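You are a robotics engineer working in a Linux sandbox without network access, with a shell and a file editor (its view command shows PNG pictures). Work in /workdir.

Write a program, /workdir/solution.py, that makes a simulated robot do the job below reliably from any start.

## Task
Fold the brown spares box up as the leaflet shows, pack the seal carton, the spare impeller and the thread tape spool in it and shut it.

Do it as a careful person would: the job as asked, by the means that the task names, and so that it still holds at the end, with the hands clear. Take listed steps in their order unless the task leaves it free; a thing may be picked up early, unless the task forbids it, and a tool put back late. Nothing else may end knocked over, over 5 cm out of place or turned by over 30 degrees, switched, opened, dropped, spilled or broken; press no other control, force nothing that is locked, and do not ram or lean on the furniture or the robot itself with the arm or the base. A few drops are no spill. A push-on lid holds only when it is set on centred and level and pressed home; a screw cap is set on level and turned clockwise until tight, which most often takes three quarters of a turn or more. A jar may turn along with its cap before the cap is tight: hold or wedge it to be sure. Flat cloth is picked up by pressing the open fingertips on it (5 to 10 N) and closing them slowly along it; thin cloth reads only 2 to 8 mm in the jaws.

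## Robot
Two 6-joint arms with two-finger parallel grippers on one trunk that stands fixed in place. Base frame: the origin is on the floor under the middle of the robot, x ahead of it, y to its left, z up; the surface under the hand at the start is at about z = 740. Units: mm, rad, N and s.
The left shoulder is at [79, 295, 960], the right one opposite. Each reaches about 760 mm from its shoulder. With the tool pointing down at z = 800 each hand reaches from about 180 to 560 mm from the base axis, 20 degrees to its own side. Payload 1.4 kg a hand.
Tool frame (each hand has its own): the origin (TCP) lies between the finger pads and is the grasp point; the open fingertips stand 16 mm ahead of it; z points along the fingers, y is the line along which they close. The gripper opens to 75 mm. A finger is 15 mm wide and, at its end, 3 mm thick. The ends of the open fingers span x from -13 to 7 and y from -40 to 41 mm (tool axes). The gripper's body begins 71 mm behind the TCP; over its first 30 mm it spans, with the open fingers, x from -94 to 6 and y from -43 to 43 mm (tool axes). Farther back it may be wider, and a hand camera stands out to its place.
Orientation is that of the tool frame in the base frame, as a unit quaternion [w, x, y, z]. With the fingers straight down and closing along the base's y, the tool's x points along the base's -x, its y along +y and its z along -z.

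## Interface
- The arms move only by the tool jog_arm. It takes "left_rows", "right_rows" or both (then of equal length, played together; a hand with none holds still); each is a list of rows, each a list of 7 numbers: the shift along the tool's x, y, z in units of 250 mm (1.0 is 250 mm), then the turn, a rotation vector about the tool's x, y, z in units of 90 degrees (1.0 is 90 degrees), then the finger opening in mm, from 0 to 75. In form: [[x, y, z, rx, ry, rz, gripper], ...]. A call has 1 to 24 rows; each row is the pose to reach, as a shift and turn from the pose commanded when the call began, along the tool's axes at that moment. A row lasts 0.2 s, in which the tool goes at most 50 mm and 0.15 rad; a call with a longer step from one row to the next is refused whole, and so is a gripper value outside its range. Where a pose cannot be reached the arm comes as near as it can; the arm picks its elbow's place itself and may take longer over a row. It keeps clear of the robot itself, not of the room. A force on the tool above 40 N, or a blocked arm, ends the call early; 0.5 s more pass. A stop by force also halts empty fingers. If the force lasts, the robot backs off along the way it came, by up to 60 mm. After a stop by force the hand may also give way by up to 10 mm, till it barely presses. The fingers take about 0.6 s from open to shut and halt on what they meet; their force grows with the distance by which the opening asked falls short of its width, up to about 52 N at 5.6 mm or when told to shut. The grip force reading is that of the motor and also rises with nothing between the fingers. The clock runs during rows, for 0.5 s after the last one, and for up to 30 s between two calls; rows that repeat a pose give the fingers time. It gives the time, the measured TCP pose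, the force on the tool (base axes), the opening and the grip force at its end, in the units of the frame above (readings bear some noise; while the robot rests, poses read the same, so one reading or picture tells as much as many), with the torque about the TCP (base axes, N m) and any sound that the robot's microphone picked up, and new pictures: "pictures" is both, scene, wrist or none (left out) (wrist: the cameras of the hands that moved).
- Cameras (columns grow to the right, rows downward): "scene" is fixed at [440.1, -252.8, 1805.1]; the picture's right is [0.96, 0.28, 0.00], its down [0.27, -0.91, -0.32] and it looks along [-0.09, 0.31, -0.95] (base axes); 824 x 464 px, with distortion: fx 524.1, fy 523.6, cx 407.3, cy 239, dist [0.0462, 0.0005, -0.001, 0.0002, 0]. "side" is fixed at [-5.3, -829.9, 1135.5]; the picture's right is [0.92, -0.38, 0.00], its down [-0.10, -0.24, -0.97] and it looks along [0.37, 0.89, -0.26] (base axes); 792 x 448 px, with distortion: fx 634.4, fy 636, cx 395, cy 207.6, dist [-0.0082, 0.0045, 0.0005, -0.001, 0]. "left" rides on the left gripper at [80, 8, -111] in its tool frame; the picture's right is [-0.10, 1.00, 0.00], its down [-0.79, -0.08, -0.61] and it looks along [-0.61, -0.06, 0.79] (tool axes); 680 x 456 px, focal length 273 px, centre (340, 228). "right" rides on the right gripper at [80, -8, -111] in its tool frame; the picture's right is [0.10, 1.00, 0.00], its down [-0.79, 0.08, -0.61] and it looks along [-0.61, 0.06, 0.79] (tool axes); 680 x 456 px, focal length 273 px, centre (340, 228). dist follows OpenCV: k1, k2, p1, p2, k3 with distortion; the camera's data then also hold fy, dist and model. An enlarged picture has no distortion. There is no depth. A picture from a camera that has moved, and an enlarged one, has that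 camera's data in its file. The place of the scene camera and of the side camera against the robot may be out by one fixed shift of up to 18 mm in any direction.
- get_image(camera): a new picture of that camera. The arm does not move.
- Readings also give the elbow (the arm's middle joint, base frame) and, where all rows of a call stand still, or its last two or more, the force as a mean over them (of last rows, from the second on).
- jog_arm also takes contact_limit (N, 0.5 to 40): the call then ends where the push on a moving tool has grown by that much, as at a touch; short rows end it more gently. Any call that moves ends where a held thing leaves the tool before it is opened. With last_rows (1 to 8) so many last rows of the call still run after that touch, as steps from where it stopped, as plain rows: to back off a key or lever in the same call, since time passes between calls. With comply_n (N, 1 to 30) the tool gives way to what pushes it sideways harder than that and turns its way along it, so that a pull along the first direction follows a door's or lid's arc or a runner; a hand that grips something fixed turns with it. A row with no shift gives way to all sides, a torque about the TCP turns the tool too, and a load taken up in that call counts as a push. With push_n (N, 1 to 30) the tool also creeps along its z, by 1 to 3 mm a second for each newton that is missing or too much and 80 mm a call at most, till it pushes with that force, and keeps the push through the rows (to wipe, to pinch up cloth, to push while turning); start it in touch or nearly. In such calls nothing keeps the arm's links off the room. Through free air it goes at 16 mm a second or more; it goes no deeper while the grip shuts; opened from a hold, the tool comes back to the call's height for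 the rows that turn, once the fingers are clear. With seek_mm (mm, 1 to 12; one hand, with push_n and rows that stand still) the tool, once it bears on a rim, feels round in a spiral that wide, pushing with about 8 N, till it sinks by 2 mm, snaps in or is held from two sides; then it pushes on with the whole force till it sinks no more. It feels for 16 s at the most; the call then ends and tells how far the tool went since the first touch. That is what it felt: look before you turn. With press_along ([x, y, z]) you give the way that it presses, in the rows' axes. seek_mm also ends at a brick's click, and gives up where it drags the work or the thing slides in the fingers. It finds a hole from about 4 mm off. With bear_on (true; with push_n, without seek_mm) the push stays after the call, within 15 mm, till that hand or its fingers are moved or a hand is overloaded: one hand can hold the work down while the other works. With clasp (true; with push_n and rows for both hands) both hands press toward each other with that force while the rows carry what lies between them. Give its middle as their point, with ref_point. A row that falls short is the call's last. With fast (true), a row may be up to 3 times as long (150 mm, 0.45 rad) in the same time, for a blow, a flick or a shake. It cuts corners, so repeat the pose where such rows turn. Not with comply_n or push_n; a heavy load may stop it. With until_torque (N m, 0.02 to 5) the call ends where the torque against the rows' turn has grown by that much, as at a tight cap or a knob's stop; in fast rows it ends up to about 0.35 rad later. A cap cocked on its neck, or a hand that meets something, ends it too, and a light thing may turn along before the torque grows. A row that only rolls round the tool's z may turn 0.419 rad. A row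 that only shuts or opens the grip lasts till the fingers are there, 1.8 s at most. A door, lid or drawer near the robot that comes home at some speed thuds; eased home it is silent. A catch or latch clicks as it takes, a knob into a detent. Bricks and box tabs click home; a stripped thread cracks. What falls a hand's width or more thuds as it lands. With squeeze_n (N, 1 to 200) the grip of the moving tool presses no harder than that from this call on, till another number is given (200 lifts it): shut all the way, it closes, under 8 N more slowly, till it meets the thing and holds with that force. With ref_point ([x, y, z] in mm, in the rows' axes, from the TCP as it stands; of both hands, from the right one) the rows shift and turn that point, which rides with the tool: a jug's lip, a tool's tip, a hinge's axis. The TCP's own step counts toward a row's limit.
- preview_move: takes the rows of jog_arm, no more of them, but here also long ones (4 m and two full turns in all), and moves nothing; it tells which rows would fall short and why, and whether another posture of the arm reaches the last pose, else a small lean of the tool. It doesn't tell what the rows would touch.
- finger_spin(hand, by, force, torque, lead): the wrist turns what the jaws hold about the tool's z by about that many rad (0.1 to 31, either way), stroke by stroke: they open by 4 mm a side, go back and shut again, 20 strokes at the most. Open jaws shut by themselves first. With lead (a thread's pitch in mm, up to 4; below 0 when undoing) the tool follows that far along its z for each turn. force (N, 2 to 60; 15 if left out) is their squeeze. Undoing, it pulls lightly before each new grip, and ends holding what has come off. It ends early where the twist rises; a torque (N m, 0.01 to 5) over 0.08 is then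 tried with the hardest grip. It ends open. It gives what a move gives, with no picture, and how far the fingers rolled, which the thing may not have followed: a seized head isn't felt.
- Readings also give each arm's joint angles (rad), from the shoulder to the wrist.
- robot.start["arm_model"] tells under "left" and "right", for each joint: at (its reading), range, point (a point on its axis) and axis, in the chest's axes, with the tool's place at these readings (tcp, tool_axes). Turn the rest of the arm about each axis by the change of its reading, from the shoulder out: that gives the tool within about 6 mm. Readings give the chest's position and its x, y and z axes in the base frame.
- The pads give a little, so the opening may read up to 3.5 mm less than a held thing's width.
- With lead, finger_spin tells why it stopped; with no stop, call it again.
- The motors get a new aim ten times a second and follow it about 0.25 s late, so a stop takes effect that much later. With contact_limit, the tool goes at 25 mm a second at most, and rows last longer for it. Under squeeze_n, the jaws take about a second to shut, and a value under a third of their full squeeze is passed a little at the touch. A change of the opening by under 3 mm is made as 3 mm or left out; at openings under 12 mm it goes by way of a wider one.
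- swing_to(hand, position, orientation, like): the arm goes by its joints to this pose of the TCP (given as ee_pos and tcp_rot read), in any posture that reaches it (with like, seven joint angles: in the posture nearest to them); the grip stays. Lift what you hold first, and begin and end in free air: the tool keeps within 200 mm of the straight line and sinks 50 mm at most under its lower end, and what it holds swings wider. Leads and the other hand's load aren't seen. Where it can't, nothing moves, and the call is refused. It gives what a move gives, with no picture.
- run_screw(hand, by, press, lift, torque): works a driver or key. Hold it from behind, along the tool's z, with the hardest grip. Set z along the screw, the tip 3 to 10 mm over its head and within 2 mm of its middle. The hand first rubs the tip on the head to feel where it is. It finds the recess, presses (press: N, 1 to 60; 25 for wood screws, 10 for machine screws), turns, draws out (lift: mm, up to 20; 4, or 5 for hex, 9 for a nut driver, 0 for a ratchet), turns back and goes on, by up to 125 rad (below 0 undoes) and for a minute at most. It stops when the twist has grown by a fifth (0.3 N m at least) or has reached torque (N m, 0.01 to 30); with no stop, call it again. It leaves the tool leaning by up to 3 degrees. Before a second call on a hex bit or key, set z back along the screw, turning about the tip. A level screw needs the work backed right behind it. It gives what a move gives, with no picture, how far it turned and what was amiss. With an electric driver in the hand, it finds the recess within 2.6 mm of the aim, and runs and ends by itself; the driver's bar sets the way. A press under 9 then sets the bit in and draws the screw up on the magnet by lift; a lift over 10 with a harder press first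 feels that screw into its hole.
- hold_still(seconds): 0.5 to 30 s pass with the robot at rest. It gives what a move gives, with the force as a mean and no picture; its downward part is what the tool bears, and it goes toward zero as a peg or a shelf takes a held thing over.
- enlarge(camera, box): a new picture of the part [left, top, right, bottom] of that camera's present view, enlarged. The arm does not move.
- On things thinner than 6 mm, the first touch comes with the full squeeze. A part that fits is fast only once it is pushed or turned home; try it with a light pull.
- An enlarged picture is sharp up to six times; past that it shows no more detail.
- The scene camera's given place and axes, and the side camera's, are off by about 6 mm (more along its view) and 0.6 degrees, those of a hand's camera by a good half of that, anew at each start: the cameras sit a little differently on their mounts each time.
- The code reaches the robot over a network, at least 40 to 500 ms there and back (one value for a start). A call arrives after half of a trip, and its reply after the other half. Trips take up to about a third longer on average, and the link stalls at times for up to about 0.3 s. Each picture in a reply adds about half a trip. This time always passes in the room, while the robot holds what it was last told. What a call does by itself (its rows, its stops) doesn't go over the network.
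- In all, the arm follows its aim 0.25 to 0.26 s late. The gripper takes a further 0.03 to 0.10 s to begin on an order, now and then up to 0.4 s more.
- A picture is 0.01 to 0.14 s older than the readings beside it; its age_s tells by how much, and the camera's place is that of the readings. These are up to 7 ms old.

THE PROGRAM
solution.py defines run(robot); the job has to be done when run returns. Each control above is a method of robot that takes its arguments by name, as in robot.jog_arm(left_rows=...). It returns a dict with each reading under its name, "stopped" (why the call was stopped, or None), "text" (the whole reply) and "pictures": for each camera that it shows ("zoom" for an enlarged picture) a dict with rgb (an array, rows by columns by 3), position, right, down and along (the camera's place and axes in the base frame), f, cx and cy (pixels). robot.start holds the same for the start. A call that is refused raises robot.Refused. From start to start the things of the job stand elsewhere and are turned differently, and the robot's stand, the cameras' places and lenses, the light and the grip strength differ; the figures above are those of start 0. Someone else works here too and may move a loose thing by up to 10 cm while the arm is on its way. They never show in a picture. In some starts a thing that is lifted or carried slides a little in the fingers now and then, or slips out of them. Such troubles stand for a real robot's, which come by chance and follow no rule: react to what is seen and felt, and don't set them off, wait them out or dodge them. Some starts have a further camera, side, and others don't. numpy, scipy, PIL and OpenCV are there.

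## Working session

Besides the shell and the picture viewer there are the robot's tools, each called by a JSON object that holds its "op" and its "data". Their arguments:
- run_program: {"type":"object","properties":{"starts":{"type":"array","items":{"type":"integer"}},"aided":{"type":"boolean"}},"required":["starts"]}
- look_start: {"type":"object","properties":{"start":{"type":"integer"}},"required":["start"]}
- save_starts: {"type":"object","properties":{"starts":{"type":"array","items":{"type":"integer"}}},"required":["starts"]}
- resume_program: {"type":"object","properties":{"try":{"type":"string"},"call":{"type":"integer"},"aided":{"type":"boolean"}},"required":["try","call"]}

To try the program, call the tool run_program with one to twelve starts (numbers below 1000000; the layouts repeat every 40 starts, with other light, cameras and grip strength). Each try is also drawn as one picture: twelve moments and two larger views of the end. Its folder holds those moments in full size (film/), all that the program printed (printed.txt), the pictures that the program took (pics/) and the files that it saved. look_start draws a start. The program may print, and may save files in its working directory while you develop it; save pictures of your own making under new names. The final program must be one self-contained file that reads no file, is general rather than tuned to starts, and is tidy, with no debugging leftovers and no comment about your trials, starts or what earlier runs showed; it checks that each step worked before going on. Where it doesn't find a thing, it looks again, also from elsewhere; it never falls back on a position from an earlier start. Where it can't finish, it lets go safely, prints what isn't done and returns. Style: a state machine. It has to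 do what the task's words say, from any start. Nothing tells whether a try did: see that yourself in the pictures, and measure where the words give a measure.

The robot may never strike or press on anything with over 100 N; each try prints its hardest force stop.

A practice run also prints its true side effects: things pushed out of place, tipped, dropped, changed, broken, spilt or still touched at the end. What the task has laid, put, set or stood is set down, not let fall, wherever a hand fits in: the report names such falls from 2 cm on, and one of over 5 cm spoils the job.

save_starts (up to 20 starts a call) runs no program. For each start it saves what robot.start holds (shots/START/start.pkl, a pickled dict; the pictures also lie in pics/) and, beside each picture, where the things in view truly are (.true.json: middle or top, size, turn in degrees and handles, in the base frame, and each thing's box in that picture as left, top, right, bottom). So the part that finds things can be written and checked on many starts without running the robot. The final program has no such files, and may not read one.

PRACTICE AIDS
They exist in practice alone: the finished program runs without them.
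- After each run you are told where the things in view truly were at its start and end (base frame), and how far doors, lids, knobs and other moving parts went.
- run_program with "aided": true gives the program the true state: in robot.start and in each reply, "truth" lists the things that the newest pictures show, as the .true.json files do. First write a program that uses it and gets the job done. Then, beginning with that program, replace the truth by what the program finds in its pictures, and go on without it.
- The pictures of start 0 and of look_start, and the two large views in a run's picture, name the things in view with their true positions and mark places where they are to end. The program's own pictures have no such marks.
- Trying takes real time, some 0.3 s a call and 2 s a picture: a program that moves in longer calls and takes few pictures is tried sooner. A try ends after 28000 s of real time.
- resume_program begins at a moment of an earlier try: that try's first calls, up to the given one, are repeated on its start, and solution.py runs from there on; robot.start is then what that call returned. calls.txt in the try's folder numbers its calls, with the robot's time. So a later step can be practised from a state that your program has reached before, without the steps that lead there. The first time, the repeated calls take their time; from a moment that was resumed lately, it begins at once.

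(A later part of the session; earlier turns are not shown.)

```bash
cd /workdir && cat sv.py
```

```text
from itertools import islice
from core import *

# ---------------------------------------------------------------- the bench, the leaflet and the parts

BENCH_SIZE = 620, 1192
LEAFLET = np.array([(x, 192 * t, 265 * t) for x in range(-210, 211, 14) for t in np.linspace(0, 1, 24)])


def bench_colour(view, belief):
    """Redness, blueness and brightness of the bench round the box."""
    ring = np.array([(r * np.cos(a), r * np.sin(a), 0) for r in (190, 240, 290) for a in np.arange(0, 6.28, .05)]) + belief.box()[1]
    u, v = np.clip(view.pixels(ring, *belief.camera(view)), 0, np.array(view.red.shape[::-1]) - 1).astype(int).T
    colours = np.c_[view.red[v, u], view.blue[v, u], view.light[v, u]][(view.hidden[v, u] == 0) & (view.card[v, u] < 0)]
    greenest = np.argsort(colours[:, 0] + colours[:, 1])
    return np.median(colours[greenest[:len(greenest) // 2]], 0)


def find_bench(view, belief, colour):
    """The least and the greatest x and y of the bench's free top."""
    xs, ys = np.arange(40, 800, 4.), np.arange(-800, 960, 4.)
    ground = np.stack(np.meshgrid(xs, ys, BENCH, indexing='ij'), -1)[:, :, 0]
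    alike = (np.hypot(view.red - colour[0], view.blue - colour[1]) < .065) & (abs(view.light - colour[2]) < .6)
    evidence = np.where((view.card > 0) | (view.hidden > 0) & (view.hidden != view.BY_SHELF), 0, 2. * alike - 1)
    evidence = map_coordinates(evidence, view.pixels(ground, *belief.camera(view)).transpose(2, 0, 1)[::-1], order=0)
    front = np.argmax(np.cumsum(evidence[xs < 450][::-1, abs(ys - 50) < 400].mean(1))[::-1])
    length, rim = BENCH_SIZE[1] // 4, -np.ones(10)
    fit = np.convolve(np.minimum(evidence[front + 8:front + 110].mean(0), .1), np.r_[2 * rim, np.ones(length), 2 * rim], 'valid')
    corner = np.array([xs[front], ys[np.argmax(fit) + len(rim)]])
    return np.array([corner, corner + BENCH_SIZE])


def find_leaflet(view, belief, colour):
    """Points on the leaflet, which leans back from its foot."""
    evidence = np.clip((view.light - colour[2] + 3 * (view.red - colour[0]) - .27) / .1, -1, 1) * (view.card < 0)
    rim = [(x, 192 * t, 265 * t) for x in (-232, 232) for t in np.linspace(0, 1, 12)] + [(x, -20, 0) for x in range(-210, 211, 14)]
    place = view.match(evidence, LEAFLET[::7], rim, np.array([640, 150, -np.pi / 2]), (200, 360, rad(48)), (20, 5), *belief.camera(view))
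    return LEAFLET @ turn(Z, place[2]).T + [*place[:2], BENCH]


def circle(radius, height):
    return [(radius * np.cos(a), radius * np.sin(a), height) for a in np.arange(20) * np.pi / 10]


class Part:
    """A thing to be packed. The jaws close along its y; its place is its x, y and yaw."""

    name, corners, slot, is_round = '', None, None, True

    def __init__(self):
        self.place, self.moved_aside = None, False
        self.spot = None        # its place in the box frame, once it is packed
        self.corners = np.array(self.corners, float)
        self.width, self.height = np.ptp(self.corners[:, 1:], axis=0)
        footprint = fill(outline_of(self.corners)[:, :2], 6)
        self.body = np.vstack([np.insert(footprint, 2, z, axis=1) for z in np.linspace(0, self.height, 4)])

    def coloured(self, view):
        """Where a picture has this part's colours."""
        raise NotImplementedError

    def catch(self, outward):
        """How far out from its middle lies the edge of its top over which a fingertip can draw it back."""
        top = self.corners[self.corners[:, 2] == self.height]
        return (top @ turn(Z, self.place[2]).T @ outward).max()

    def points(self, place, shape=None):
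        return (self.body if shape is None else shape) @ turn(Z, place[2]).T + [*place[:2], BENCH + CARD * (self.spot is not None)]

    def outline(self, view, camera, place):
        return cv2.convexHull(view.pixels(self.points(place, self.corners), *camera).clip(-3e3, 3e3).astype('f4'))[:, 0]

    def share_shown(self, view, camera, mask):
        """How much of the part shows in its colours where it is expected."""
        inside = cv2.fillConvexPoly(np.zeros_like(view.hidden), self.outline(view, camera, self.place).round().astype('i4'), 1) > 0
        return (mask & inside).sum() / (inside.sum() + 50)

    def find(self, view, camera, bounds, mask, screened):
        """The part's place in a picture, or None."""
        against = np.where(screened, 0, np.where(view.card > 0, .3, 1)).astype('f4')
        _, labels, stats, middles = cv2.connectedComponentsWithStats(cv2.morphologyEx(mask.astype('u1'), cv2.MORPH_CLOSE, np.ones((3, 3))))
        best = .55, None
        for label in 1 + np.flatnonzero(stats[1:, 4] > 40):
            place = np.array([*view.on_plane(middles[label], BENCH + self.height / 2, *camera)[:2], 0])
            if (place[:2] > bounds[0] - 20).all() and (place[:2] < bounds[1] + 20).all():
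                score, place = self.fit(view, camera, (mask & (labels == label)) - against, place)
                expected = self.place is not None and np.linalg.norm(place[:2] - self.place[:2]) < 25
                best = max(best, (score + .3 * (expected and score > .55), place), key=lambda entry: entry[0])
        return best[1]

    def fit(self, view, camera, evidence, place):
        """Lays the part's outline over a patch of its colour; gives how well they agree, and the place."""
        hull = self.outline(view, camera, place)
        size = np.ptp(hull, axis=0).max()
        if not (.25 < (evidence > 0).sum() / (cv2.contourArea(hull) + 1) < 1.6 and size < 300):
            return 0, place
        scale, corner = 60 / size, hull.mean(0) - size
        patch = cv2.warpAffine(evidence, np.c_[scale * np.eye(2), -scale * corner], (120, 120))

        def inside(place):
            corners = np.round((self.outline(view, camera, place) - corner) * scale * 16).astype('i4')
            return cv2.fillConvexPoly(np.zeros((120, 120), 'u1'), corners, 1, shift=4) > 0

        def best_of(places):
            return max(places, key=lambda place: patch[inside(place)].sum())

        moves = np.eye(3)[:2] if self.is_round else np.diag([1, 1, .04])
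        for step in (6, 4, 3, 2, 2, 1, 1, .5, .5):
            if step > 2 and not self.is_round:
                place = best_of([place + yaw * Z for yaw in rad(np.arange(-90, 90, 10))])
            for move in moves:
                place = best_of([place + k * step * move for k in (0, -1, 1, -2, 2)])
        covered = inside(place)
        hits, misses, spilt = patch[covered].clip(0).sum(), -patch[covered].clip(None, 0).sum(), patch[~covered].clip(0).sum()
        return hits / (hits + misses + spilt + 1) * (hits > .4 * covered.sum()), place


class Carton(Part):
    name, slot, is_round = 'seal carton', (-53, -4), False
    corners = list(product((-20, 20), (-27.5, 27.5), (0, 24)))

    def coloured(self, view):
        return (view.blue > .12) & (view.blue - view.red > .24)


class Impeller(Part):
    name, slot = 'spare impeller', (-3, 28)
    corners = circle(26, 0) + circle(25, 11) + circle(7, 22)

    def coloured(self, view):
        return view.red > .42


class Spool(Part):
    name, slot = 'thread tape spool', (46, -14)
    corners = circle(27, 0) + circle(27, 18)

    def catch(self, outward):
        return -10      # the near edge of its hole

    def coloured(self, view):
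        around = cv2.morphologyEx(view.light, cv2.MORPH_OPEN, np.ones((21, 21) if view.camera == 'scene' else (71, 71)))
        white = (view.light > np.maximum(around + .33, np.median(view.light[view.hidden == 0]) + .27)) & (abs(view.red - view.blue) < .27)
        return white | (view.red < -.33) & (view.blue < -.17)


class Scout:
    """Finds the bench and what is on it."""

    def __init__(self, rig):
        self.rig, self.belief = rig, rig.belief
        self.bench, self.parts = None, [Impeller(), Carton(), Spool()]

    def survey(self):
        for hand in HANDS:
            self.rig.park(hand)
        self.belief.forget()
        view = self.rig.overview()
        self.belief.x[Belief.BOX] = 440, 100, 0
        if not self.belief.find_box(view, (220, 360, np.pi), (20, 8, 3)):
            raise Trouble('the blank is not to be seen')
        self.map_bench(view)
        for hand in HANDS:      # the hands' cameras also tell how the scene camera is off
            any(self.belief.explain([glance]) > .8 for glance in self.box_views(hand))
            self.rig.park(hand)
        view = self.rig.overview()
        if not self.belief.see_box(view):
            raise Trouble('the cameras do not agree on where the blank is')
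        self.map_bench(view)
        for part in self.parts:
            self.locate(part)

    def map_bench(self, view):
        colour = bench_colour(view, self.belief)
        leaflet = self.rig.obstacles['leaflet'] = find_leaflet(view, self.belief, colour)
        view.hide(leaflet[::3], *self.belief.camera(view), 20)
        self.bench = find_bench(view, self.belief, colour)
        self.bench[1, 1] = max(self.bench[1, 1] - 30, self.rig.REST['left'][0][1] + 85)
        walls = shell([*self.bench[0] - 20, BENCH], [*self.bench[1] + 10, BENCH + 360], 14)
        self.rig.obstacles['walls'] = walls[(walls[:, :2] > self.bench[1] + 9).any(1)]
        self.spot_parts(view)

    def walls_in_front(self, view, camera):
        """Where a picture shows the outsides of the box's panels."""
        (R, t), walls = self.belief.box(), np.zeros_like(view.hidden)
        for name, (Rp, tp) in panel_poses(self.belief.angles()).items():
            if (camera[0] - t - R @ tp) @ R @ Rp[:, 2] < 0:
                corners = (np.insert(PANELS[name][3], 2, 0, axis=1) @ Rp.T + tp) @ R.T + t
                cv2.fillPoly(walls, [view.pixels(corners, *camera).clip(-3e3, 3e3).astype('i4')], 1)
        return walls > 0

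    def spot_parts(self, view):
        """Notes the places of those parts that a picture shows, and gives these parts."""
        camera, (R, t), yaw, seen = self.belief.camera(view), self.belief.box(), self.belief.x[Belief.BOX][2], []
        view.hide(self.rig.obstacles['leaflet'], *camera, 20)
        masks = [part.coloured(view) & (view.hidden == 0) for part in self.parts]
        screened = np.any([*masks, view.hidden > 0, self.walls_in_front(view, camera)], 0)
        for part, mask in zip(self.parts, masks):
            if part.spot is not None:
                part.place = np.array([*(R[:2, :2] @ part.spot[:2] + t[:2]), part.spot[2] + yaw])
                share = part.share_shown(view, camera, mask)
                if share > .12 and (share < .6 or view.camera not in HANDS):     # it is there, but does not show its exact place
                    seen.append(part)
                    continue
            place = part.find(view, camera, self.bench, mask, screened)
            if place is None:
                continue
            if part.place is not None:      # of the yaws that look alike, the nearest
                place[2] = part.place[2] + (not part.is_round) * ((place[2] - part.place[2] + np.pi / 2) % np.pi - np.pi / 2)
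            spot = np.array([*(place[:2] - t[:2]) @ R[:2, :2], place[2] - yaw])
            self.put_down(part, place, spot if self.belief.angles()['F'] > 80 and (abs(spot[:2]) < (80, 60)).all() else None)
            seen.append(part)
        return seen

    def put_down(self, part, place, spot=None):
        """Notes where a part lies: on the bench, in the box, or, with no place, nowhere that is known."""
        part.place, part.spot = place, spot
        self.rig.obstacles.pop(part.name, None)
        if place is not None and spot is None:
            self.rig.obstacles[part.name] = part.points(place)

    def viewpoints(self, hand, target):
        """Takes a hand to one pose after the other from which its camera sees a point of the bench."""
        chain = self.rig.arms[hand].chain
        self.rig.park(other(hand))
        for swerve, back, up in ((0, 60, 160), (40, 110, 150), (-40, 110, 150), (0, 220, 200), (0, 60, 230)):
            away = (chain.foot - target) * [1, 1, 0]
            back, away = max(back, np.linalg.norm(away) - 430), turn(Z, rad(swerve)) @ unit(away)
            tip, R = (target + back * away) * [1, 1, 0] + (BENCH + up) * Z, upright(away, np.clip((back - 130) / 8, 0, 20))
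            q = self.rig.solve(hand, tip, R, .05)
            if q is not None and self.rig.clearance(hand, q, 75, self.rig.surroundings(hand)) > 30:
                with suppress(Trouble):
                    self.rig.travel(hand, tip, R, 75)
                    yield self.rig.glance(hand)

    def nearer_hand(self, point):
        return min(HANDS, key=lambda hand: np.linalg.norm(self.rig.arms[hand].chain.foot - point))

    def box_views(self, hand):
        R, t = self.belief.box()
        return self.viewpoints(hand, t + 30 * R[:, 1])

    def look_round(self, outcomes):
        """Finds the box and the angles of its creases anew, from above and from both sides."""
        bent = {name: angle for name, angle in self.belief.angles().items() if abs(angle) > 8 or any(name in known for known in outcomes)}
        guesses, views = [{**bent, **outcome} for outcome in ({}, *outcomes)], [self.rig.overview()]
        self.belief.box_nudged()
        self.belief.explain(views, guesses)
        for hand in HANDS:
            views += islice(self.box_views(hand), 1)
        self.belief.box_nudged(2, 1)
        if self.belief.explain(views, guesses, 1) < .5:
            self.belief.doubt_calibration()
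            raise Trouble('the box is not to be made out')

    def count_packed(self):
        """Looks into the open box; a part that is not to be seen there has to be searched for."""
        missing = set(self.parts) - set(self.spot_parts(self.rig.overview()))
        for hand in HANDS:
            views = self.viewpoints(hand, self.belief.box()[1])
            while missing and (view := next(views, None)):
                missing -= set(self.spot_parts(view))
        for part in missing:
            self.put_down(part, None)

    def locate(self, part):
        """Searches the bench and the box for a part whose place is not known."""
        if part.place is not None:
            return
        for hand in HANDS:
            self.rig.park(hand)
        if part in self.spot_parts(self.rig.overview()):
            return
        targets = [self.belief.box()[1]] + [np.array([*self.bench[0] + (x, y), BENCH]) for y in (160, 420, 700, 980) for x in (130, 380)]
        for count, target in product((1, 3), targets):
            if any(part in self.spot_parts(view) for view in islice(self.viewpoints(self.nearer_hand(target), target), count)):
                return
        raise Trouble(f'the {part.name} is not to be seen')
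```

```bash
cd /workdir && cat stub.py jd.py && sed -n 1128,1354p job.py
```

```text
import sys; sys.path.insert(0,'/workdir')
from jd import *
def run(robot):
    J,d=start(robot); J.GOES=10
    go(J)
import sys; sys.path.insert(0,'/workdir')
from dev import *
import job,time
from job import *
def hook(J,d):
    def note(*a,hand=None,truth=False):
        if a==('SAVE',):
            if DUMP[0]: d.save(); print('SAVE',J.rig.robot.n)
            return
        t=' '.join(str(round(x,2) if isinstance(x,float) else x) for x in a)
        d.say(t,hand) if truth and d.aided else print(t)
    Folder.note=Carrier.note=staticmethod(note)
def start(robot,name=None,aided=True,dump=True):
    """name: pickle file of a saved Job"""
    DUMP[0]=dump and type(robot).__name__!='Fake'
    if name is None: J=Job(Count(robot)); extra=None
    else:
        J,n,extra=pickle.load(open(name if '/' in name else glob.glob(f'/workdir/runs/{name[:3]}_start{name.split("_")[1]}/s{name.split("_")[2]}.pkl')[0],'rb')); J.rig.robot=Count(robot,n)
        if type(robot).__name__=='Fake':
            for h,a in J.rig.arms.items(): robot.cmd[h]=a.command; robot.q[h]=a.q; robot.g[h]=a.gap
    for k in('chosen','failed'): J.folder.planner.__dict__.setdefault(k,[])
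    d=Dev(J.rig,aided and 'truth' in robot.start); hook(J,d)
    if extra: d.ang={**extra[0],**d.ang}; d.th={**extra[1],**d.th}; d.said=extra[2]
    def save():
        r=J.rig; rob=r.robot; r.robot=None; r.reply={k:v for k,v in r.reply.items() if k!='pictures'}; p=J.folder.planner; keep=p.field,p.things; p.field=p.things=p.grid=None
        pickle.dump((J,rob.n,(d.ang,d.th,d.said)),open(f's{rob.n}.pkl','wb')); r.robot=rob; p.field,p.things=keep
    for st in State:
        def wrap(fn,st=st):
            def g(self):
                b=self.belief.x[Belief.BOX]; print(f'== {st.name} call {self.rig.robot.n} t={self.rig.reply["time"]:.0f} box ({b[0]:.0f},{b[1]:.0f},{deg(b[2]):.0f})')
                if DUMP[0]: self.goes[st]-=1; save(); self.goes[st]+=1
                if STOP[0] and STOP[0](self): raise Halt
                try: return fn(self)
                except (ArithmeticError,LookupError,ValueError,cv2.error):
                    import traceback; print('CRASH',traceback.format_exc()); raise
            g.orig=fn; return g
        k=st.name.lower()
        if hasattr(Job,k): fn=getattr(Job,k); setattr(Job,k,wrap(getattr(fn,'orig',fn)))
    d.save=save
    return J,d
STOP=[None]
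class Halt(Exception): pass
def go(J):
    if type(J.rig.robot.robot).__name__=='Fake':
        try: J.run()
        except Halt: print('halted')
        return
    import contextlib,traceback
    with open('log.txt','w',buffering=1) as f,contextlib.redirect_stdout(f):
        try: J.run()
        except Halt: print('halted')
        except Exception: print('CRASH',traceback.format_exc())
    L=open('log.txt').read().split('\n')
    print('\n'.join(l[:110] for l in L if l.startswith(('While','Not done','The box is','CRASH')))[-700:])
        self.release_wall(other(hand), hold)
        self.measure(hand, B=48, lid=0)

    def pack(self, part):
        rig, scout, carrier = self.rig, self.scout, self.carrier

        def takes(hand, lean):
            return carrier.takes(hand, part, part.place, [lean], carrier.trees(hand, part))

        others = cKDTree(np.vstack([[0, 0, 1e3]] + [p.points(p.spot) - BENCH * Z for p in scout.parts if p.spot is not None]))
        hands = {lean: [hand for hand in HANDS if takes(hand, lean)] for lean in (0, 15, 24)}
        ways = [Put(part, direction, lean, hands[lean], others) for lean in hands if hands[lean]
                for direction in range(0, 360, 15 if part.is_round else 180)]
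        ways = [way for way in ways if way.fits]
        if not ways:
            return carrier.make_handy(part)
        hand, way, _ = self.prepare(ways)
        place, take = part.place, next(iter(takes(hand, way.take.lean)), None)
        if take is None:
            return None
        carrier.pick(hand, part, take)
        try:
            self.approach(hand, way.pose(way.ABOVE), 0)
        except Trouble:
            carrier.set_down(hand, part, take, place)
            raise
        carrier.still_holds(hand, part)
        rig.move(hand, self.leg(way.pose(way.ABOVE - 6)), self.leg(way.pose(30), step=8))
        rig.settle(hand)
        rig.move(hand, self.leg(way.pose(5), step=6), self.leg(way.pose(4, way.final), step=3))
        rig.settle(hand, 2)
        rig.move(hand, self.leg(way.pose(-1, way.final), step=3))
        self.note(' put', part.name, way.final, hand=hand, truth=True)
        carrier.release(hand, way.gap, way.ABOVE)
        self.belief.box_nudged(2, 1)
        rig.move(hand, dict(grip=75, rows=2))
        R, t = self.belief.box()
        scout.put_down(part, (R @ way.final + t) * [1, 1, 0] + self.belief.x[Belief.BOX][2] * Z, way.final)
        if part not in scout.spot_parts(rig.glance(hand)):
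            scout.put_down(part, None)
        self.note(' packed', part.name, part.spot, truth=True)

    def shut(self):
        rig = self.rig
        hand, way, hold = self.push_lid_upright()
        path = way.CLOSE.copy()
        too_high = self.push_lid(hand, way, path[:4])[2]        # then the jaws lie nearer to the crease and have to shut further
        path[4:7, 3] = np.clip(path[3, 3] - 1.3 * too_high - 2 * self.planner.failures(hand, way), 22, path[3, 3])
        ahead = self.push_lid(hand, way, path[3:5])[1]
        self.release_wall(other(hand), hold)
        rig.park(other(hand))
        if self.push_lid(hand, way, path[4:6])[1] > ahead + 7:
            self.tight = ['L', 'R']
            self.push_lid(hand, way, path[5:1:-1])
            raise Trouble('a wing does not go in')
        if self.push_lid(hand, way, path[5:7])[2] > 6:
            self.push_lid(hand, way, path[6:3:-1])
            raise Trouble('the flap does not go in')
        self.push_lid(hand, way, path[6:9])
        self.press_lid(hand, way)

    def press_lid(self, hand, way):
        """Holds the lid down for a while, so that its creases take a set."""
        rig, down = self.rig, way.CLOSE[-1]
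        self.push_lid(hand, way, way.CLOSE[-2:])
        rig.move(hand, self.leg(way.at(*down), force=-8 * Z))
        rig.dwell(15)
        self.note(' pressed', hand=hand, truth=True)
        rig.move(hand, dict(force=0 * Z, rows=3), self.leg(way.at(*down, 12), step=2), self.leg(way.at(*down, 70), grip=75, step=6))
        self.measure(hand, 3, way.outcomes[-3:-1], **way.SHUT)

    def shut_fully(self):
        hand, way, _ = self.prepare([PressShut(self.belief.angles(), side, lean, 0) for side in (1, -1) for lean in (-12, 0, 12, 25)])
        self.approach(hand, way.at(*way.CLOSE[-2], 50), 75)
        self.press_lid(hand, way)


# ---------------------------------------------------------------- the state machine

class State(Enum):
    SURVEY = 'finding the blank and the parts'
    SIDES = 'standing the sides up'
    BACK_EARS = 'turning the back ears in'
    FRONT_EARS = 'turning the front ears in'
    FRONT_WALL = 'rolling the front wall over the ears'
    WINGS = 'folding the wings and the flap'
    BACK_WALL = 'raising the back wall'
    PACK = 'packing the parts'
    SHUT = 'shutting the lid'
    RECOVER = 'letting go and looking anew'
    DONE = 'done'


class Job:
    """Each state checks whether its step is done and passes on, or else has a go at it and stays."""

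    GOES = 14       # in any one state

    def __init__(self, robot):
        self.rig = Rig(robot)
        self.belief, self.scout = self.rig.belief, Scout(self.rig)
        self.folder = Folder(self.rig, self.scout)
        self.state = self.interrupted = State.SURVEY
        self.goes = Counter()

    @property
    def troubles(self):
        """What a step may raise; a picture that makes no sense may also upset the reckoning."""
        return Trouble, self.rig.robot.Refused, ArithmeticError, LookupError, ValueError, cv2.error

    def run(self):
        while self.state is not State.DONE:
            self.goes[self.state] += 1
            if self.goes[self.state] > self.GOES * (2 if self.state is State.RECOVER else 1):
                return self.give_up()
            try:
                self.state = getattr(self, self.state.name.lower())()
            except self.troubles as trouble:
                print(f'While {self.state.value}: {trouble}.')
                if self.state is not State.RECOVER:
                    self.interrupted = self.state
                    self.folder.planner.note_failure()
                self.state = State.RECOVER
        print('The box is folded, packed and shut.')

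    def short_of(self, **angles):
        return [name for name, angle in angles.items() if self.belief.angles()[name] < angle]

    def survey(self):
        self.scout.survey()
        return State.SIDES

    def sides(self):
        names = self.short_of(L=83, R=83)
        if not names:
            return State.BACK_EARS
        self.folder.stand(names)
        return State.SIDES

    def back_ears(self):
        names = self.short_of(LB=76, RB=76)
        if not names:
            return State.FRONT_EARS
        self.folder.turn_an_ear(names)
        return State.BACK_EARS

    def front_ears(self):
        names = self.short_of(LF=76, RF=76)
        if not names:
            return State.FRONT_WALL
        if len(names) == 2 and self.short_of(I=14):     # later the ears would be in the hand's way
            self.folder.lift_inner_wall()
        else:
            self.folder.turn_an_ear(names)
        return State.FRONT_EARS

    def front_wall(self):
        if self.rig.clicks and not self.short_of(F=82):
            self.belief.expect(.5, **Roll.LOCKED, L=89.7, R=89.7, LF=89.6, RF=89.6)
            return State.WINGS
        self.folder.roll()
        return State.FRONT_WALL

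    def wings(self):
        names = self.short_of(LW=82, RW=82, flap=62)
        if not names:
            return State.BACK_WALL
        self.folder.stand(names)
        return State.WINGS

    def back_wall(self):
        if self.short_of(B=14):
            self.folder.lift_lid()
        elif self.short_of(B=36):
            self.folder.raise_back_wall()
        else:
            return State.PACK
        return State.BACK_WALL

    def pack(self):
        for part in self.scout.parts:
            self.scout.locate(part)
            if part.spot is None:
                self.folder.pack(part)
                return State.PACK
        self.scout.count_packed()
        return State.PACK if any(part.spot is None for part in self.scout.parts) else State.SHUT

    def shut(self):
        if any(part.spot is None for part in self.scout.parts):
            return State.PACK
        if self.folder.tight:
            self.folder.ease_out(self.folder.tight.pop())
            return State.SHUT
        if self.short_of(B=78, lid=74):
            self.folder.shut()
            return State.SHUT
        if self.short_of(B=83, lid=88):
            self.folder.shut_fully()
            return State.SHUT
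        for hand in HANDS:
            self.rig.park(hand)
        return State.DONE

    def let_go(self):
        last = self.rig.last_moved
        for hand in (last, other(last)):
            self.rig.back_off(hand)
        for hand in (last, other(last)):
            self.rig.park(hand)

    def recover(self):
        self.let_go()
        if self.interrupted is not State.SURVEY:
            self.scout.look_round(self.folder.outcomes)
        return self.interrupted

    def give_up(self):
        with suppress(*self.troubles):
            self.let_go()
        steps = list(State)[:-2]
        first = steps.index(self.interrupted if self.state is State.RECOVER else self.state)
        print('Not done:', '; '.join(state.value for state in steps[first:]))


def run(robot):
    Job(robot).run()
```

```bash
cd /workdir && ls runs/095_start59 | head; cat runs/095_start59/printed.txt | tail -30; sed -n 600,640p runs/095_start59/calls.txt | cut -c1-260
```

```text
calls.txt
film
film.png
pics
printed.txt
solution.py
While packing the parts: the spare impeller is not between the fingers.
While packing the parts: the spare impeller is not between the fingers.
While packing the parts: the spare impeller is not between the fingers.
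While packing the parts: the spare impeller is not between the fingers.
While packing the parts: the spare impeller is not between the fingers.
While packing the parts: the spare impeller is not between the fingers.
While packing the parts: the spare impeller has slipped out of the fingers.
While packing the parts: the spare impeller is not between the fingers.
While packing the parts: the spare impeller is not between the fingers.
While packing the parts: the spare impeller is not between the fingers.
Not done: packing the parts; shutting the lid
600 1599.0 s jog_arm
601 1601.4 s jog_arm
602 1601.6 s get_image
603 1610.0 s jog_arm
604 1612.4 s jog_arm
605 1612.7 s get_image
606 1618.1 s jog_arm
607 1618.2 s get_image
608 1620.2 s jog_arm
609 1621.2 s jog_arm
610 1622.2 s jog_arm
611 1623.3 s jog_arm
612 1624.3 s jog_arm
613 1625.3 s jog_arm
614 1626.4 s jog_arm
615 1631.5 s jog_arm
616 1634.1 s jog_arm
617 1636.4 s jog_arm
618 1641.5 s jog_arm
619 1641.6 s get_image
620 1646.7 s jog_arm
621 1646.9 s get_image
622 1651.9 s jog_arm
623 1657.4 s jog_arm
624 1659.8 s jog_arm
625 1660.0 s get_image
626 1668.4 s jog_arm
627 1670.8 s jog_arm
628 1671.0 s get_image
629 1676.9 s jog_arm
630 1677.0 s get_image
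631 1678.8 s jog_arm
632 1679.8 s jog_arm
633 1685.3 s jog_arm
634 1690.9 s jog_arm
635 1691.0 s get_image
636 1696.9 s jog_arm
637 1700.9 s jog_arm
638 1701.0 s get_image
639 1703.0 s jog_arm
640 1704.0 s jog_arm
```

```bash
cd /workdir && grep -n "^class \|^    def \|^def " core.py | sed -n 1,200p | tr '\n' ';' | cut -c1-6000; echo; sed -n '/^class Rig/,$p' core.py
```

```text
18:class Trouble(Exception):;24:def unit(v):;28:def turn(axis, angle):;38:def exp_rot(v):;43:def log_rot(R):;48:def from_quat(q):;52:def upright(camera_side, lean=0.0):;58:def fill(outline, step):;68:def shell(low, high, step=10):;75:def outline_of(points, step=None):;86:def both_halves(half):;90:def flipped(outline, su, sv=1):;119:def panel_poses(angles):;131:def rim_samples(outline, step=5):;146:def panel_map():;159:def panel_points(angles, names=NAMES):;163:def first_hit(poses, eye, rays):;197:def other(hand):;201:def hand_points(gap):;208:def trunk_distance(points):;215:class Chain:;218:    def __init__(self, start, hand):;232:    def links(self, q):;242:    def tip(self, q):;246:    def inverse(self, tip, R, offsets=0):;267:    def solve(self, tip, R, margin=0.0, offsets=0):;271:    def torques(self, q, force, at):;279:    def surface(self, q, gap, radii=LINKS[:3]):;288:class Arm:;291:    def __init__(self, start, hand):;300:    def read(self, reply):;308:    def rest(self):;313:    def bend(self, q, force, at):;321:class View:;326:    def __init__(self, picture, camera):;341:    def white_balance(self, rgb):;351:    def pixels(self, points, place, axes):;360:    def hide(self, points, place, axes, radius):;367:    def hide_hull(self, points, place, axes):;372:    def hide_shelf(self, place, axes):;380:    def on_plane(self, pixels, height, place, axes):;388:    def match(self, evidence, inside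, outside, near, reach, steps, place, axes):;402:    def seek(self, pixels, normals, reach):;416:    def card_ends(self, pixels, steps):;421:    def finger_apex(self, near):;438:class Belief:;452:    def __init__(self):;455:    def forget(self):;458:    def doubt_calibration(self):;461:    def renew(self, index, value, spread):;469:    def expect(self, spread=8, **angles):;473:    def box_nudged(self, shift=6, angle=2):;476:    def offsets(self, hand, x=None):;480:    def box(self, x=None):;484:    def angles(self, x=None):;488:    def spread(self, name):;491:    def camera(self, view, x=None):;500:    def jacobian(self, measure, x, entries):;510:    def posterior(self, J, weights, P):;513:    def update(self, measure, seen, noise, entries, gate=4):;523:    def see_fingers(self, view):;534:    def rim_pixels(self, view, x, panel, points):;540:    def silhouette(self, view, x):;562:    def see_box(self, view, start=None):;596:    def find_box(self, view, reach=(112, 112, rad(38)), steps=(14, 3)):;612:    def explain(self, views, guesses=({},), enough=.94):;629:class Rig:;636:    def __init__(self, robot):;642:    def take(self, reply):;648:    def joints(self, hand):;653:    def tip(self, hand):;656:    def solve(self, hand, tip, R, margin=.03):;659:    def aim(self, hand):;664:    def view(self, picture, camera):;683:    def glance(self, hand):;691:    def overview(self):;694:    def row(self, hand, q, grip, force, at):;706:    def line(self, hand, tip=None, R=None, grip=None, force=None, step=20, rows=1, point=(0, 0, 0)):;724:    def play(self, hand, rows, **options):;754:    def move(self, hand, *legs, **options):;758:    def make_exact(self, hand):;767:    def settle(self, hand, tolerance=1.0):;783:    def surroundings(self, hand):;789:    def clearance(self, hand, q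, gap, trees, bench=True):;801:    def travel(self, hand, tip, R, grip):;842:    def park(self, hand):;847:    def dwell(self, seconds):;850:    def back_off(self, hand):;

class Rig:
    """Both arms, moved in true coordinates, and the cameras."""

    REST = {'left': (np.array([250, 450, 960.]), upright(-X)), 'right': (np.array([250, -480, 960.]), upright(-X))}
    PART_SQUEEZE = 20
    MOST_GIVE, MOST_LAG = .13, 84       # how far a joint and the tool may be held back before the arm counts as blocked

    def __init__(self, robot):
        self.robot, self.belief = robot, Belief()
        self.arms = {hand: Arm(robot.start, hand) for hand in HANDS}
        self.reply = robot.start
        self.obstacles, self.clicks, self.last_moved = {}, 0, HANDS[0]

    def take(self, reply):
        self.reply = reply
        self.clicks += reply['text'].partition('heard:')[2].count('click')
        for arm in self.arms.values():
            arm.read(reply)

    def joints(self, hand):
        """The true joint angles."""
        arm = self.arms[hand]
        return arm.q + self.belief.offsets(hand) + arm.bend(arm.q, arm.force, arm.pose[0])[0]

    def tip(self, hand):
        return self.arms[hand].chain.tip(self.joints(hand))

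    def solve(self, hand, tip, R, margin=.03):
        return self.arms[hand].chain.solve(tip, R, margin, self.belief.offsets(hand))

    def aim(self, hand):
        """The true joint angles that the arm was last sent to."""
        arm = self.arms[hand]
        return self.joints(hand) if arm.aim is None else arm.aim + self.belief.offsets(hand)

    def view(self, picture, camera):
        view = View(picture, camera)
        if camera in HANDS:
            arm = self.arms[camera]
            view.chain, view.q = arm.chain, self.joints(camera) - self.belief.offsets(camera)
            view.mount, view.mount_axes = arm.pose[1].T @ (view.place - arm.pose[0]), view.axes @ arm.pose[1]
            eye = view.mount + self.belief.x[Belief.MOUNT[camera]][:3], view.mount_axes
            finger = np.array([(6, 0, 16), (6, 3, 16), (-5, 0, 16), (-47, 0, -27), (-95, 0, -47), (8, 11, -15),
                               (9, 26, -53), (9, 0, -58), (-95, 26, -54), (9, 24, -66)]) + arm.gap / 2 * Y
            for points in (finger, finger * [1, -1, 1], shell([-95, -45, -100], [10, 45, -54], 200)):
                view.hide_hull(points, *eye)
            if arm.load is not None:
                view.hide_hull(arm.load, *eye)
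        for hand, arm in self.arms.items():
            if hand != camera:
                view.hide(arm.chain.surface(self.joints(hand), arm.gap, LINKS), *self.belief.camera(view), 14)
        view.hide_shelf(*self.belief.camera(view))
        return view

    def glance(self, hand):
        """A picture from a hand's camera."""
        view = self.view(self.robot.get_image(camera=hand)['pictures'][hand], hand)
        if self.arms[hand].gap > 74:
            self.belief.see_fingers(view)
        self.belief.renew(Belief.PLAY[hand], 0, [.002, .003, .003, .004, .004, .004])
        return view

    def overview(self):
        return self.view(self.robot.get_image(camera='scene')['pictures']['scene'], 'scene')

    def row(self, hand, q, grip, force, at):
        """The command that brings the links to q while the point `at` pushes with `force`."""
        arm = self.arms[hand]
        aim = q - self.belief.offsets(hand)
        if arm.aim is not None:
            arm.sense = np.clip(arm.sense + (aim - arm.aim) / .003, -1, 1)
        arm.aim, arm.force, arm.grip = aim, force, grip
        give, (p, _, points, axes) = arm.bend(q, force, at)[1], arm.chain.links(q)
        arm.eased = 1 / max(1, np.abs(give).max() / self.MOST_GIVE, np.linalg.norm(give @ np.cross(axes, p - points)) / self.MOST_LAG)
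        beyond, give = arm.bend(q, force * arm.eased, at)
        return (*arm.chain.links(aim - beyond + give + FRICTION * arm.sense + arm.trim)[:2], grip)

    def line(self, hand, tip=None, R=None, grip=None, force=None, step=20, rows=1, point=(0, 0, 0)):
        """Rows along a straight line; what is left out stays. `point` is the one that pushes, from the tips in the tool's axes."""
        arm, q = self.arms[hand], self.aim(hand)
        (tip0, R0), grip0, force0 = arm.chain.tip(q), arm.grip, arm.force
        shift = np.zeros(3) if tip is None else tip - tip0
        spin = np.zeros(3) if R is None else log_rot(R @ R0.T)
        more = np.zeros(3) if force is None else force - force0
        wider = 0 if grip is None else grip - grip0
        count = int(np.ceil(max(rows, np.linalg.norm(shift) / step, np.linalg.norm(spin) / .09, np.linalg.norm(more) / 4)))
        out = []
        for s in np.arange(1, count + 1) / count:
            t, Rs = tip0 + s * shift, exp_rot(s * spin) @ R0
            q = self.solve(hand, t, Rs, -.02)
            if q is None:
                raise Trouble(f'the {hand} hand cannot reach {t.round()}')
            out.append(self.row(hand, q, grip0 + s * wider, force0 + s * more, t + Rs @ point))
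        return out

    def play(self, hand, rows, **options):
        """Sends rows to an arm, in steps and calls that are not too long."""
        arm, self.last_moved = self.arms[hand], hand
        while rows:
            steps = []
            for (p0, R0, *_), (p, R, grip) in zip([arm.command] + rows, rows):
                spin = log_rot(R @ R0.T)
                count = int(max(np.linalg.norm(p - p0) / 45, np.linalg.norm(spin) / .135)) + 1
                steps += [(p0 + s * (p - p0), exp_rot(s * spin) @ R0, grip) for s in np.arange(1, count + 1) / count]
            (p0, R0), part, rows = arm.command, steps[:24], steps[24:]
            self.take(self.robot.jog_arm(**options, **{hand + '_rows': [
                [*map(float, R0.T @ (p - p0) / 250), *map(float, log_rot(R0.T @ R) / rad(90)), float(np.clip(grip, 0, 75))]
                for p, R, grip in part]}))
            arm.command = part[-1][:2]
            stop = self.reply['stopped'] or ('out of reach' if 'out of reach' in self.reply['text'] else '')
            if not stop:
                continue
            second = self.arms[other(hand)]     # a stop sets the commands of both arms to their poses
            wanted, arm.command, second.command = second.command, arm.pose, second.pose
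            arm.exact = second.exact = False
            if 'left the tool' not in stop:     # which is also said of card that shifts between the fingers
                arm.rest()
                second.rest()
                raise Trouble(f'a move was stopped: {stop}')
            if second.force.any():
                self.play(second.hand, [(*wanted, second.grip)] * 2)
                self.last_moved = hand
            row = re.search(r'row (\d+)', stop)
            rows = part[min(int(row.group(1)) if row else 24, len(part) - 1):] + rows

    def move(self, hand, *legs, **options):
        """Plays straight legs, each a dict of line()'s arguments."""
        self.play(hand, [row for leg in legs for row in self.line(hand, **leg)], **options)

    def make_exact(self, hand):
        """Rows count from the last command, which a stop leaves in doubt; a swing on the spot sets it anew."""
        arm = self.arms[hand]
        place, R = arm.command
        with suppress(self.robot.Refused):
            self.take(self.robot.swing_to(hand=hand, position=place.tolist(), like=self.reply[hand + '_joint angles'],
                                          orientation=np.roll(Rotation.from_matrix(R).as_quat(), 1).tolist()))
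            arm.exact = not self.reply['stopped']

    def settle(self, hand, tolerance=1.0):
        """Makes up for the joints' friction until a hand in free air is where it was sent."""
        arm, q = self.arms[hand], self.aim(hand)
        tip, _ = arm.chain.tip(q)
        _, _, points, axes = arm.chain.links(q)
        levers = np.linalg.norm(np.cross(axes, tip - points), axis=1)
        for _ in range(6):
            if np.linalg.norm(self.tip(hand)[0] - tip) < tolerance:
                break
            error = q - self.joints(hand)
            error[np.abs(error) * levers < .35 * tolerance] = 0
            sense = np.where(error, np.sign(error), arm.sense)
            arm.trim = np.clip(arm.trim + error - .15 * FRICTION * (sense - arm.sense), -.025, .025)
            arm.sense = sense
            self.play(hand, [self.row(hand, q, arm.grip, arm.force, tip)] * 2)

    def surroundings(self, hand):
        """Trees of all that a hand has to keep clear of: the things, and the other arm."""
        arm, (R, t) = self.arms[other(hand)], self.belief.box()
        return (cKDTree(np.vstack([panel_points(self.belief.angles()) @ R.T + t, *self.obstacles.values()])),
                cKDTree(arm.chain.surface(self.aim(other(hand)), arm.gap, KEPT_CLEAR)))

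    def clearance(self, hand, q, gap, trees, bench=True):
        arm = self.arms[hand]
        points, wider = (arm.chain.surface(q, gap, radii) for radii in (LINKS[:3], KEPT_CLEAR))
        if arm.load is not None:
            p, R = arm.chain.links(q)[:2]
            points = np.vstack([points, arm.load @ R.T + p])
        room = [tree.query(p, distance_upper_bound=40)[0].min() for tree, p in zip(trees, (points, wider))]
        room.append(trunk_distance(points).min())
        if room[-1] < 50:       # the robot goes by its readings when it keeps clear of itself
            room.append(trunk_distance(arm.chain.surface(q - self.belief.offsets(hand), gap)).min() - 3)
        return min(*room, points[:, 2].min() - BENCH if bench else 40, 40)

    def travel(self, hand, tip, R, grip):
        """Takes a hand through free air to a pose."""
        arm = self.arms[hand]
        if not arm.exact:
            self.make_exact(hand)
        start, goal = self.aim(hand), arm.chain.solve(tip, R)
        if goal is None:
            raise Trouble(f'the {hand} hand cannot reach {tip.round()}')
        trees, gap, arm.trim = self.surroundings(hand), max(grip, arm.gap), np.zeros(6)
        ends = [(arm.chain.tip(q)[0], self.clearance(hand, q, gap, trees)) for q in (start, goal)]

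        def steps(a, b, size):
            return np.linspace(a, b, int(np.abs(b - a).max() / size) + 2)[1:]

        def free(a, b, margin):
            for q in steps(a, b, .05):
                here = arm.chain.tip(q)[0]
                wanted = min([margin] + [room - 2 + margin / 150 * np.linalg.norm(here - end) for end, room in ends])
                if self.clearance(hand, q, gap, trees) < wanted:
                    return False
            return True

        def raised(q, by):
            t, Rq = arm.chain.tip(q)
            for way in (Z, unit(Z - Rq[:, 2]), -Rq[:, 2]):
                up = self.solve(hand, t + by * way, Rq)
                if up is not None:
                    return up
            return q - by / 400 * np.array([0, 1, 0, 0, 0, 0])

        routes = [[]] + [[raised(start, a), raised(goal, b)] for a, b in ((40, 40), (90, 40), (40, 90), (100, 100), (170, 170))]
        random, offsets = np.random.default_rng(0), self.belief.offsets(hand)
        routes += [[r[0], raised((r[0] + r[1]) / 2, 60) + random.normal(0, .25, 6), r[1]] for r in routes[1:] * 8]
        for margin, via in [(25, via) for via in routes[:14]] + [(margin, via) for margin in (16, 9) for via in routes]:
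            route = [start] + [np.clip(q - offsets, arm.chain.low + .04, arm.chain.high - .04) + offsets for q in via] + [goal]
            if all(free(a, b, margin) for a, b in zip(route, route[1:])):
                path = [q for a, b in zip(route, route[1:]) for q in steps(a, b, .055)]
                return self.play(hand, [self.row(hand, q, grip, np.zeros(3), tip) for q in path + [goal]],
                                 squeeze_n=200 if arm.load is None else self.PART_SQUEEZE)
        raise Trouble(f'the {hand} hand finds no free way to {tip.round()}')

    def park(self, hand):
        tip, R = self.REST[hand]
        if np.linalg.norm(self.tip(hand)[0] - tip) > 40:
            self.travel(hand, tip, R, 75)

    def dwell(self, seconds):
        self.take(self.robot.hold_still(seconds=seconds))

    def back_off(self, hand):
        """Sets down what a hand carries, lets go and draws the fingers out."""
        arm = self.arms[hand]
        if arm.load is not None and arm.gap > 15:
            with suppress(Trouble):
                self.move(hand, dict(tip=self.tip(hand)[0] * [1, 1, 0] + (BENCH + 5) * Z, step=5), contact_limit=8)
        arm.load, arm.aim = None, None
        tip, R = self.tip(hand)
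        if tip[2] > BENCH + 200:
            return
        with suppress(Trouble):
            self.move(hand, dict(force=0 * Z, rows=2), dict(grip=min(arm.gap + (26 if arm.gap < 36 else 10), 75), rows=4), squeeze_n=200)
        away = unit((tip - self.tip(other(hand))[0]) * [1, 1, 0])
        for aside, way in product((0, .4, 1), (-R[:, 2], unit(Z - R[:, 2]), Z)):
            if self.solve(hand, tip + 60 * (way + aside * away), R) is not None:
                with suppress(Trouble):
                    return self.move(hand, dict(tip=tip + 60 * (way + aside * away), step=8))
```

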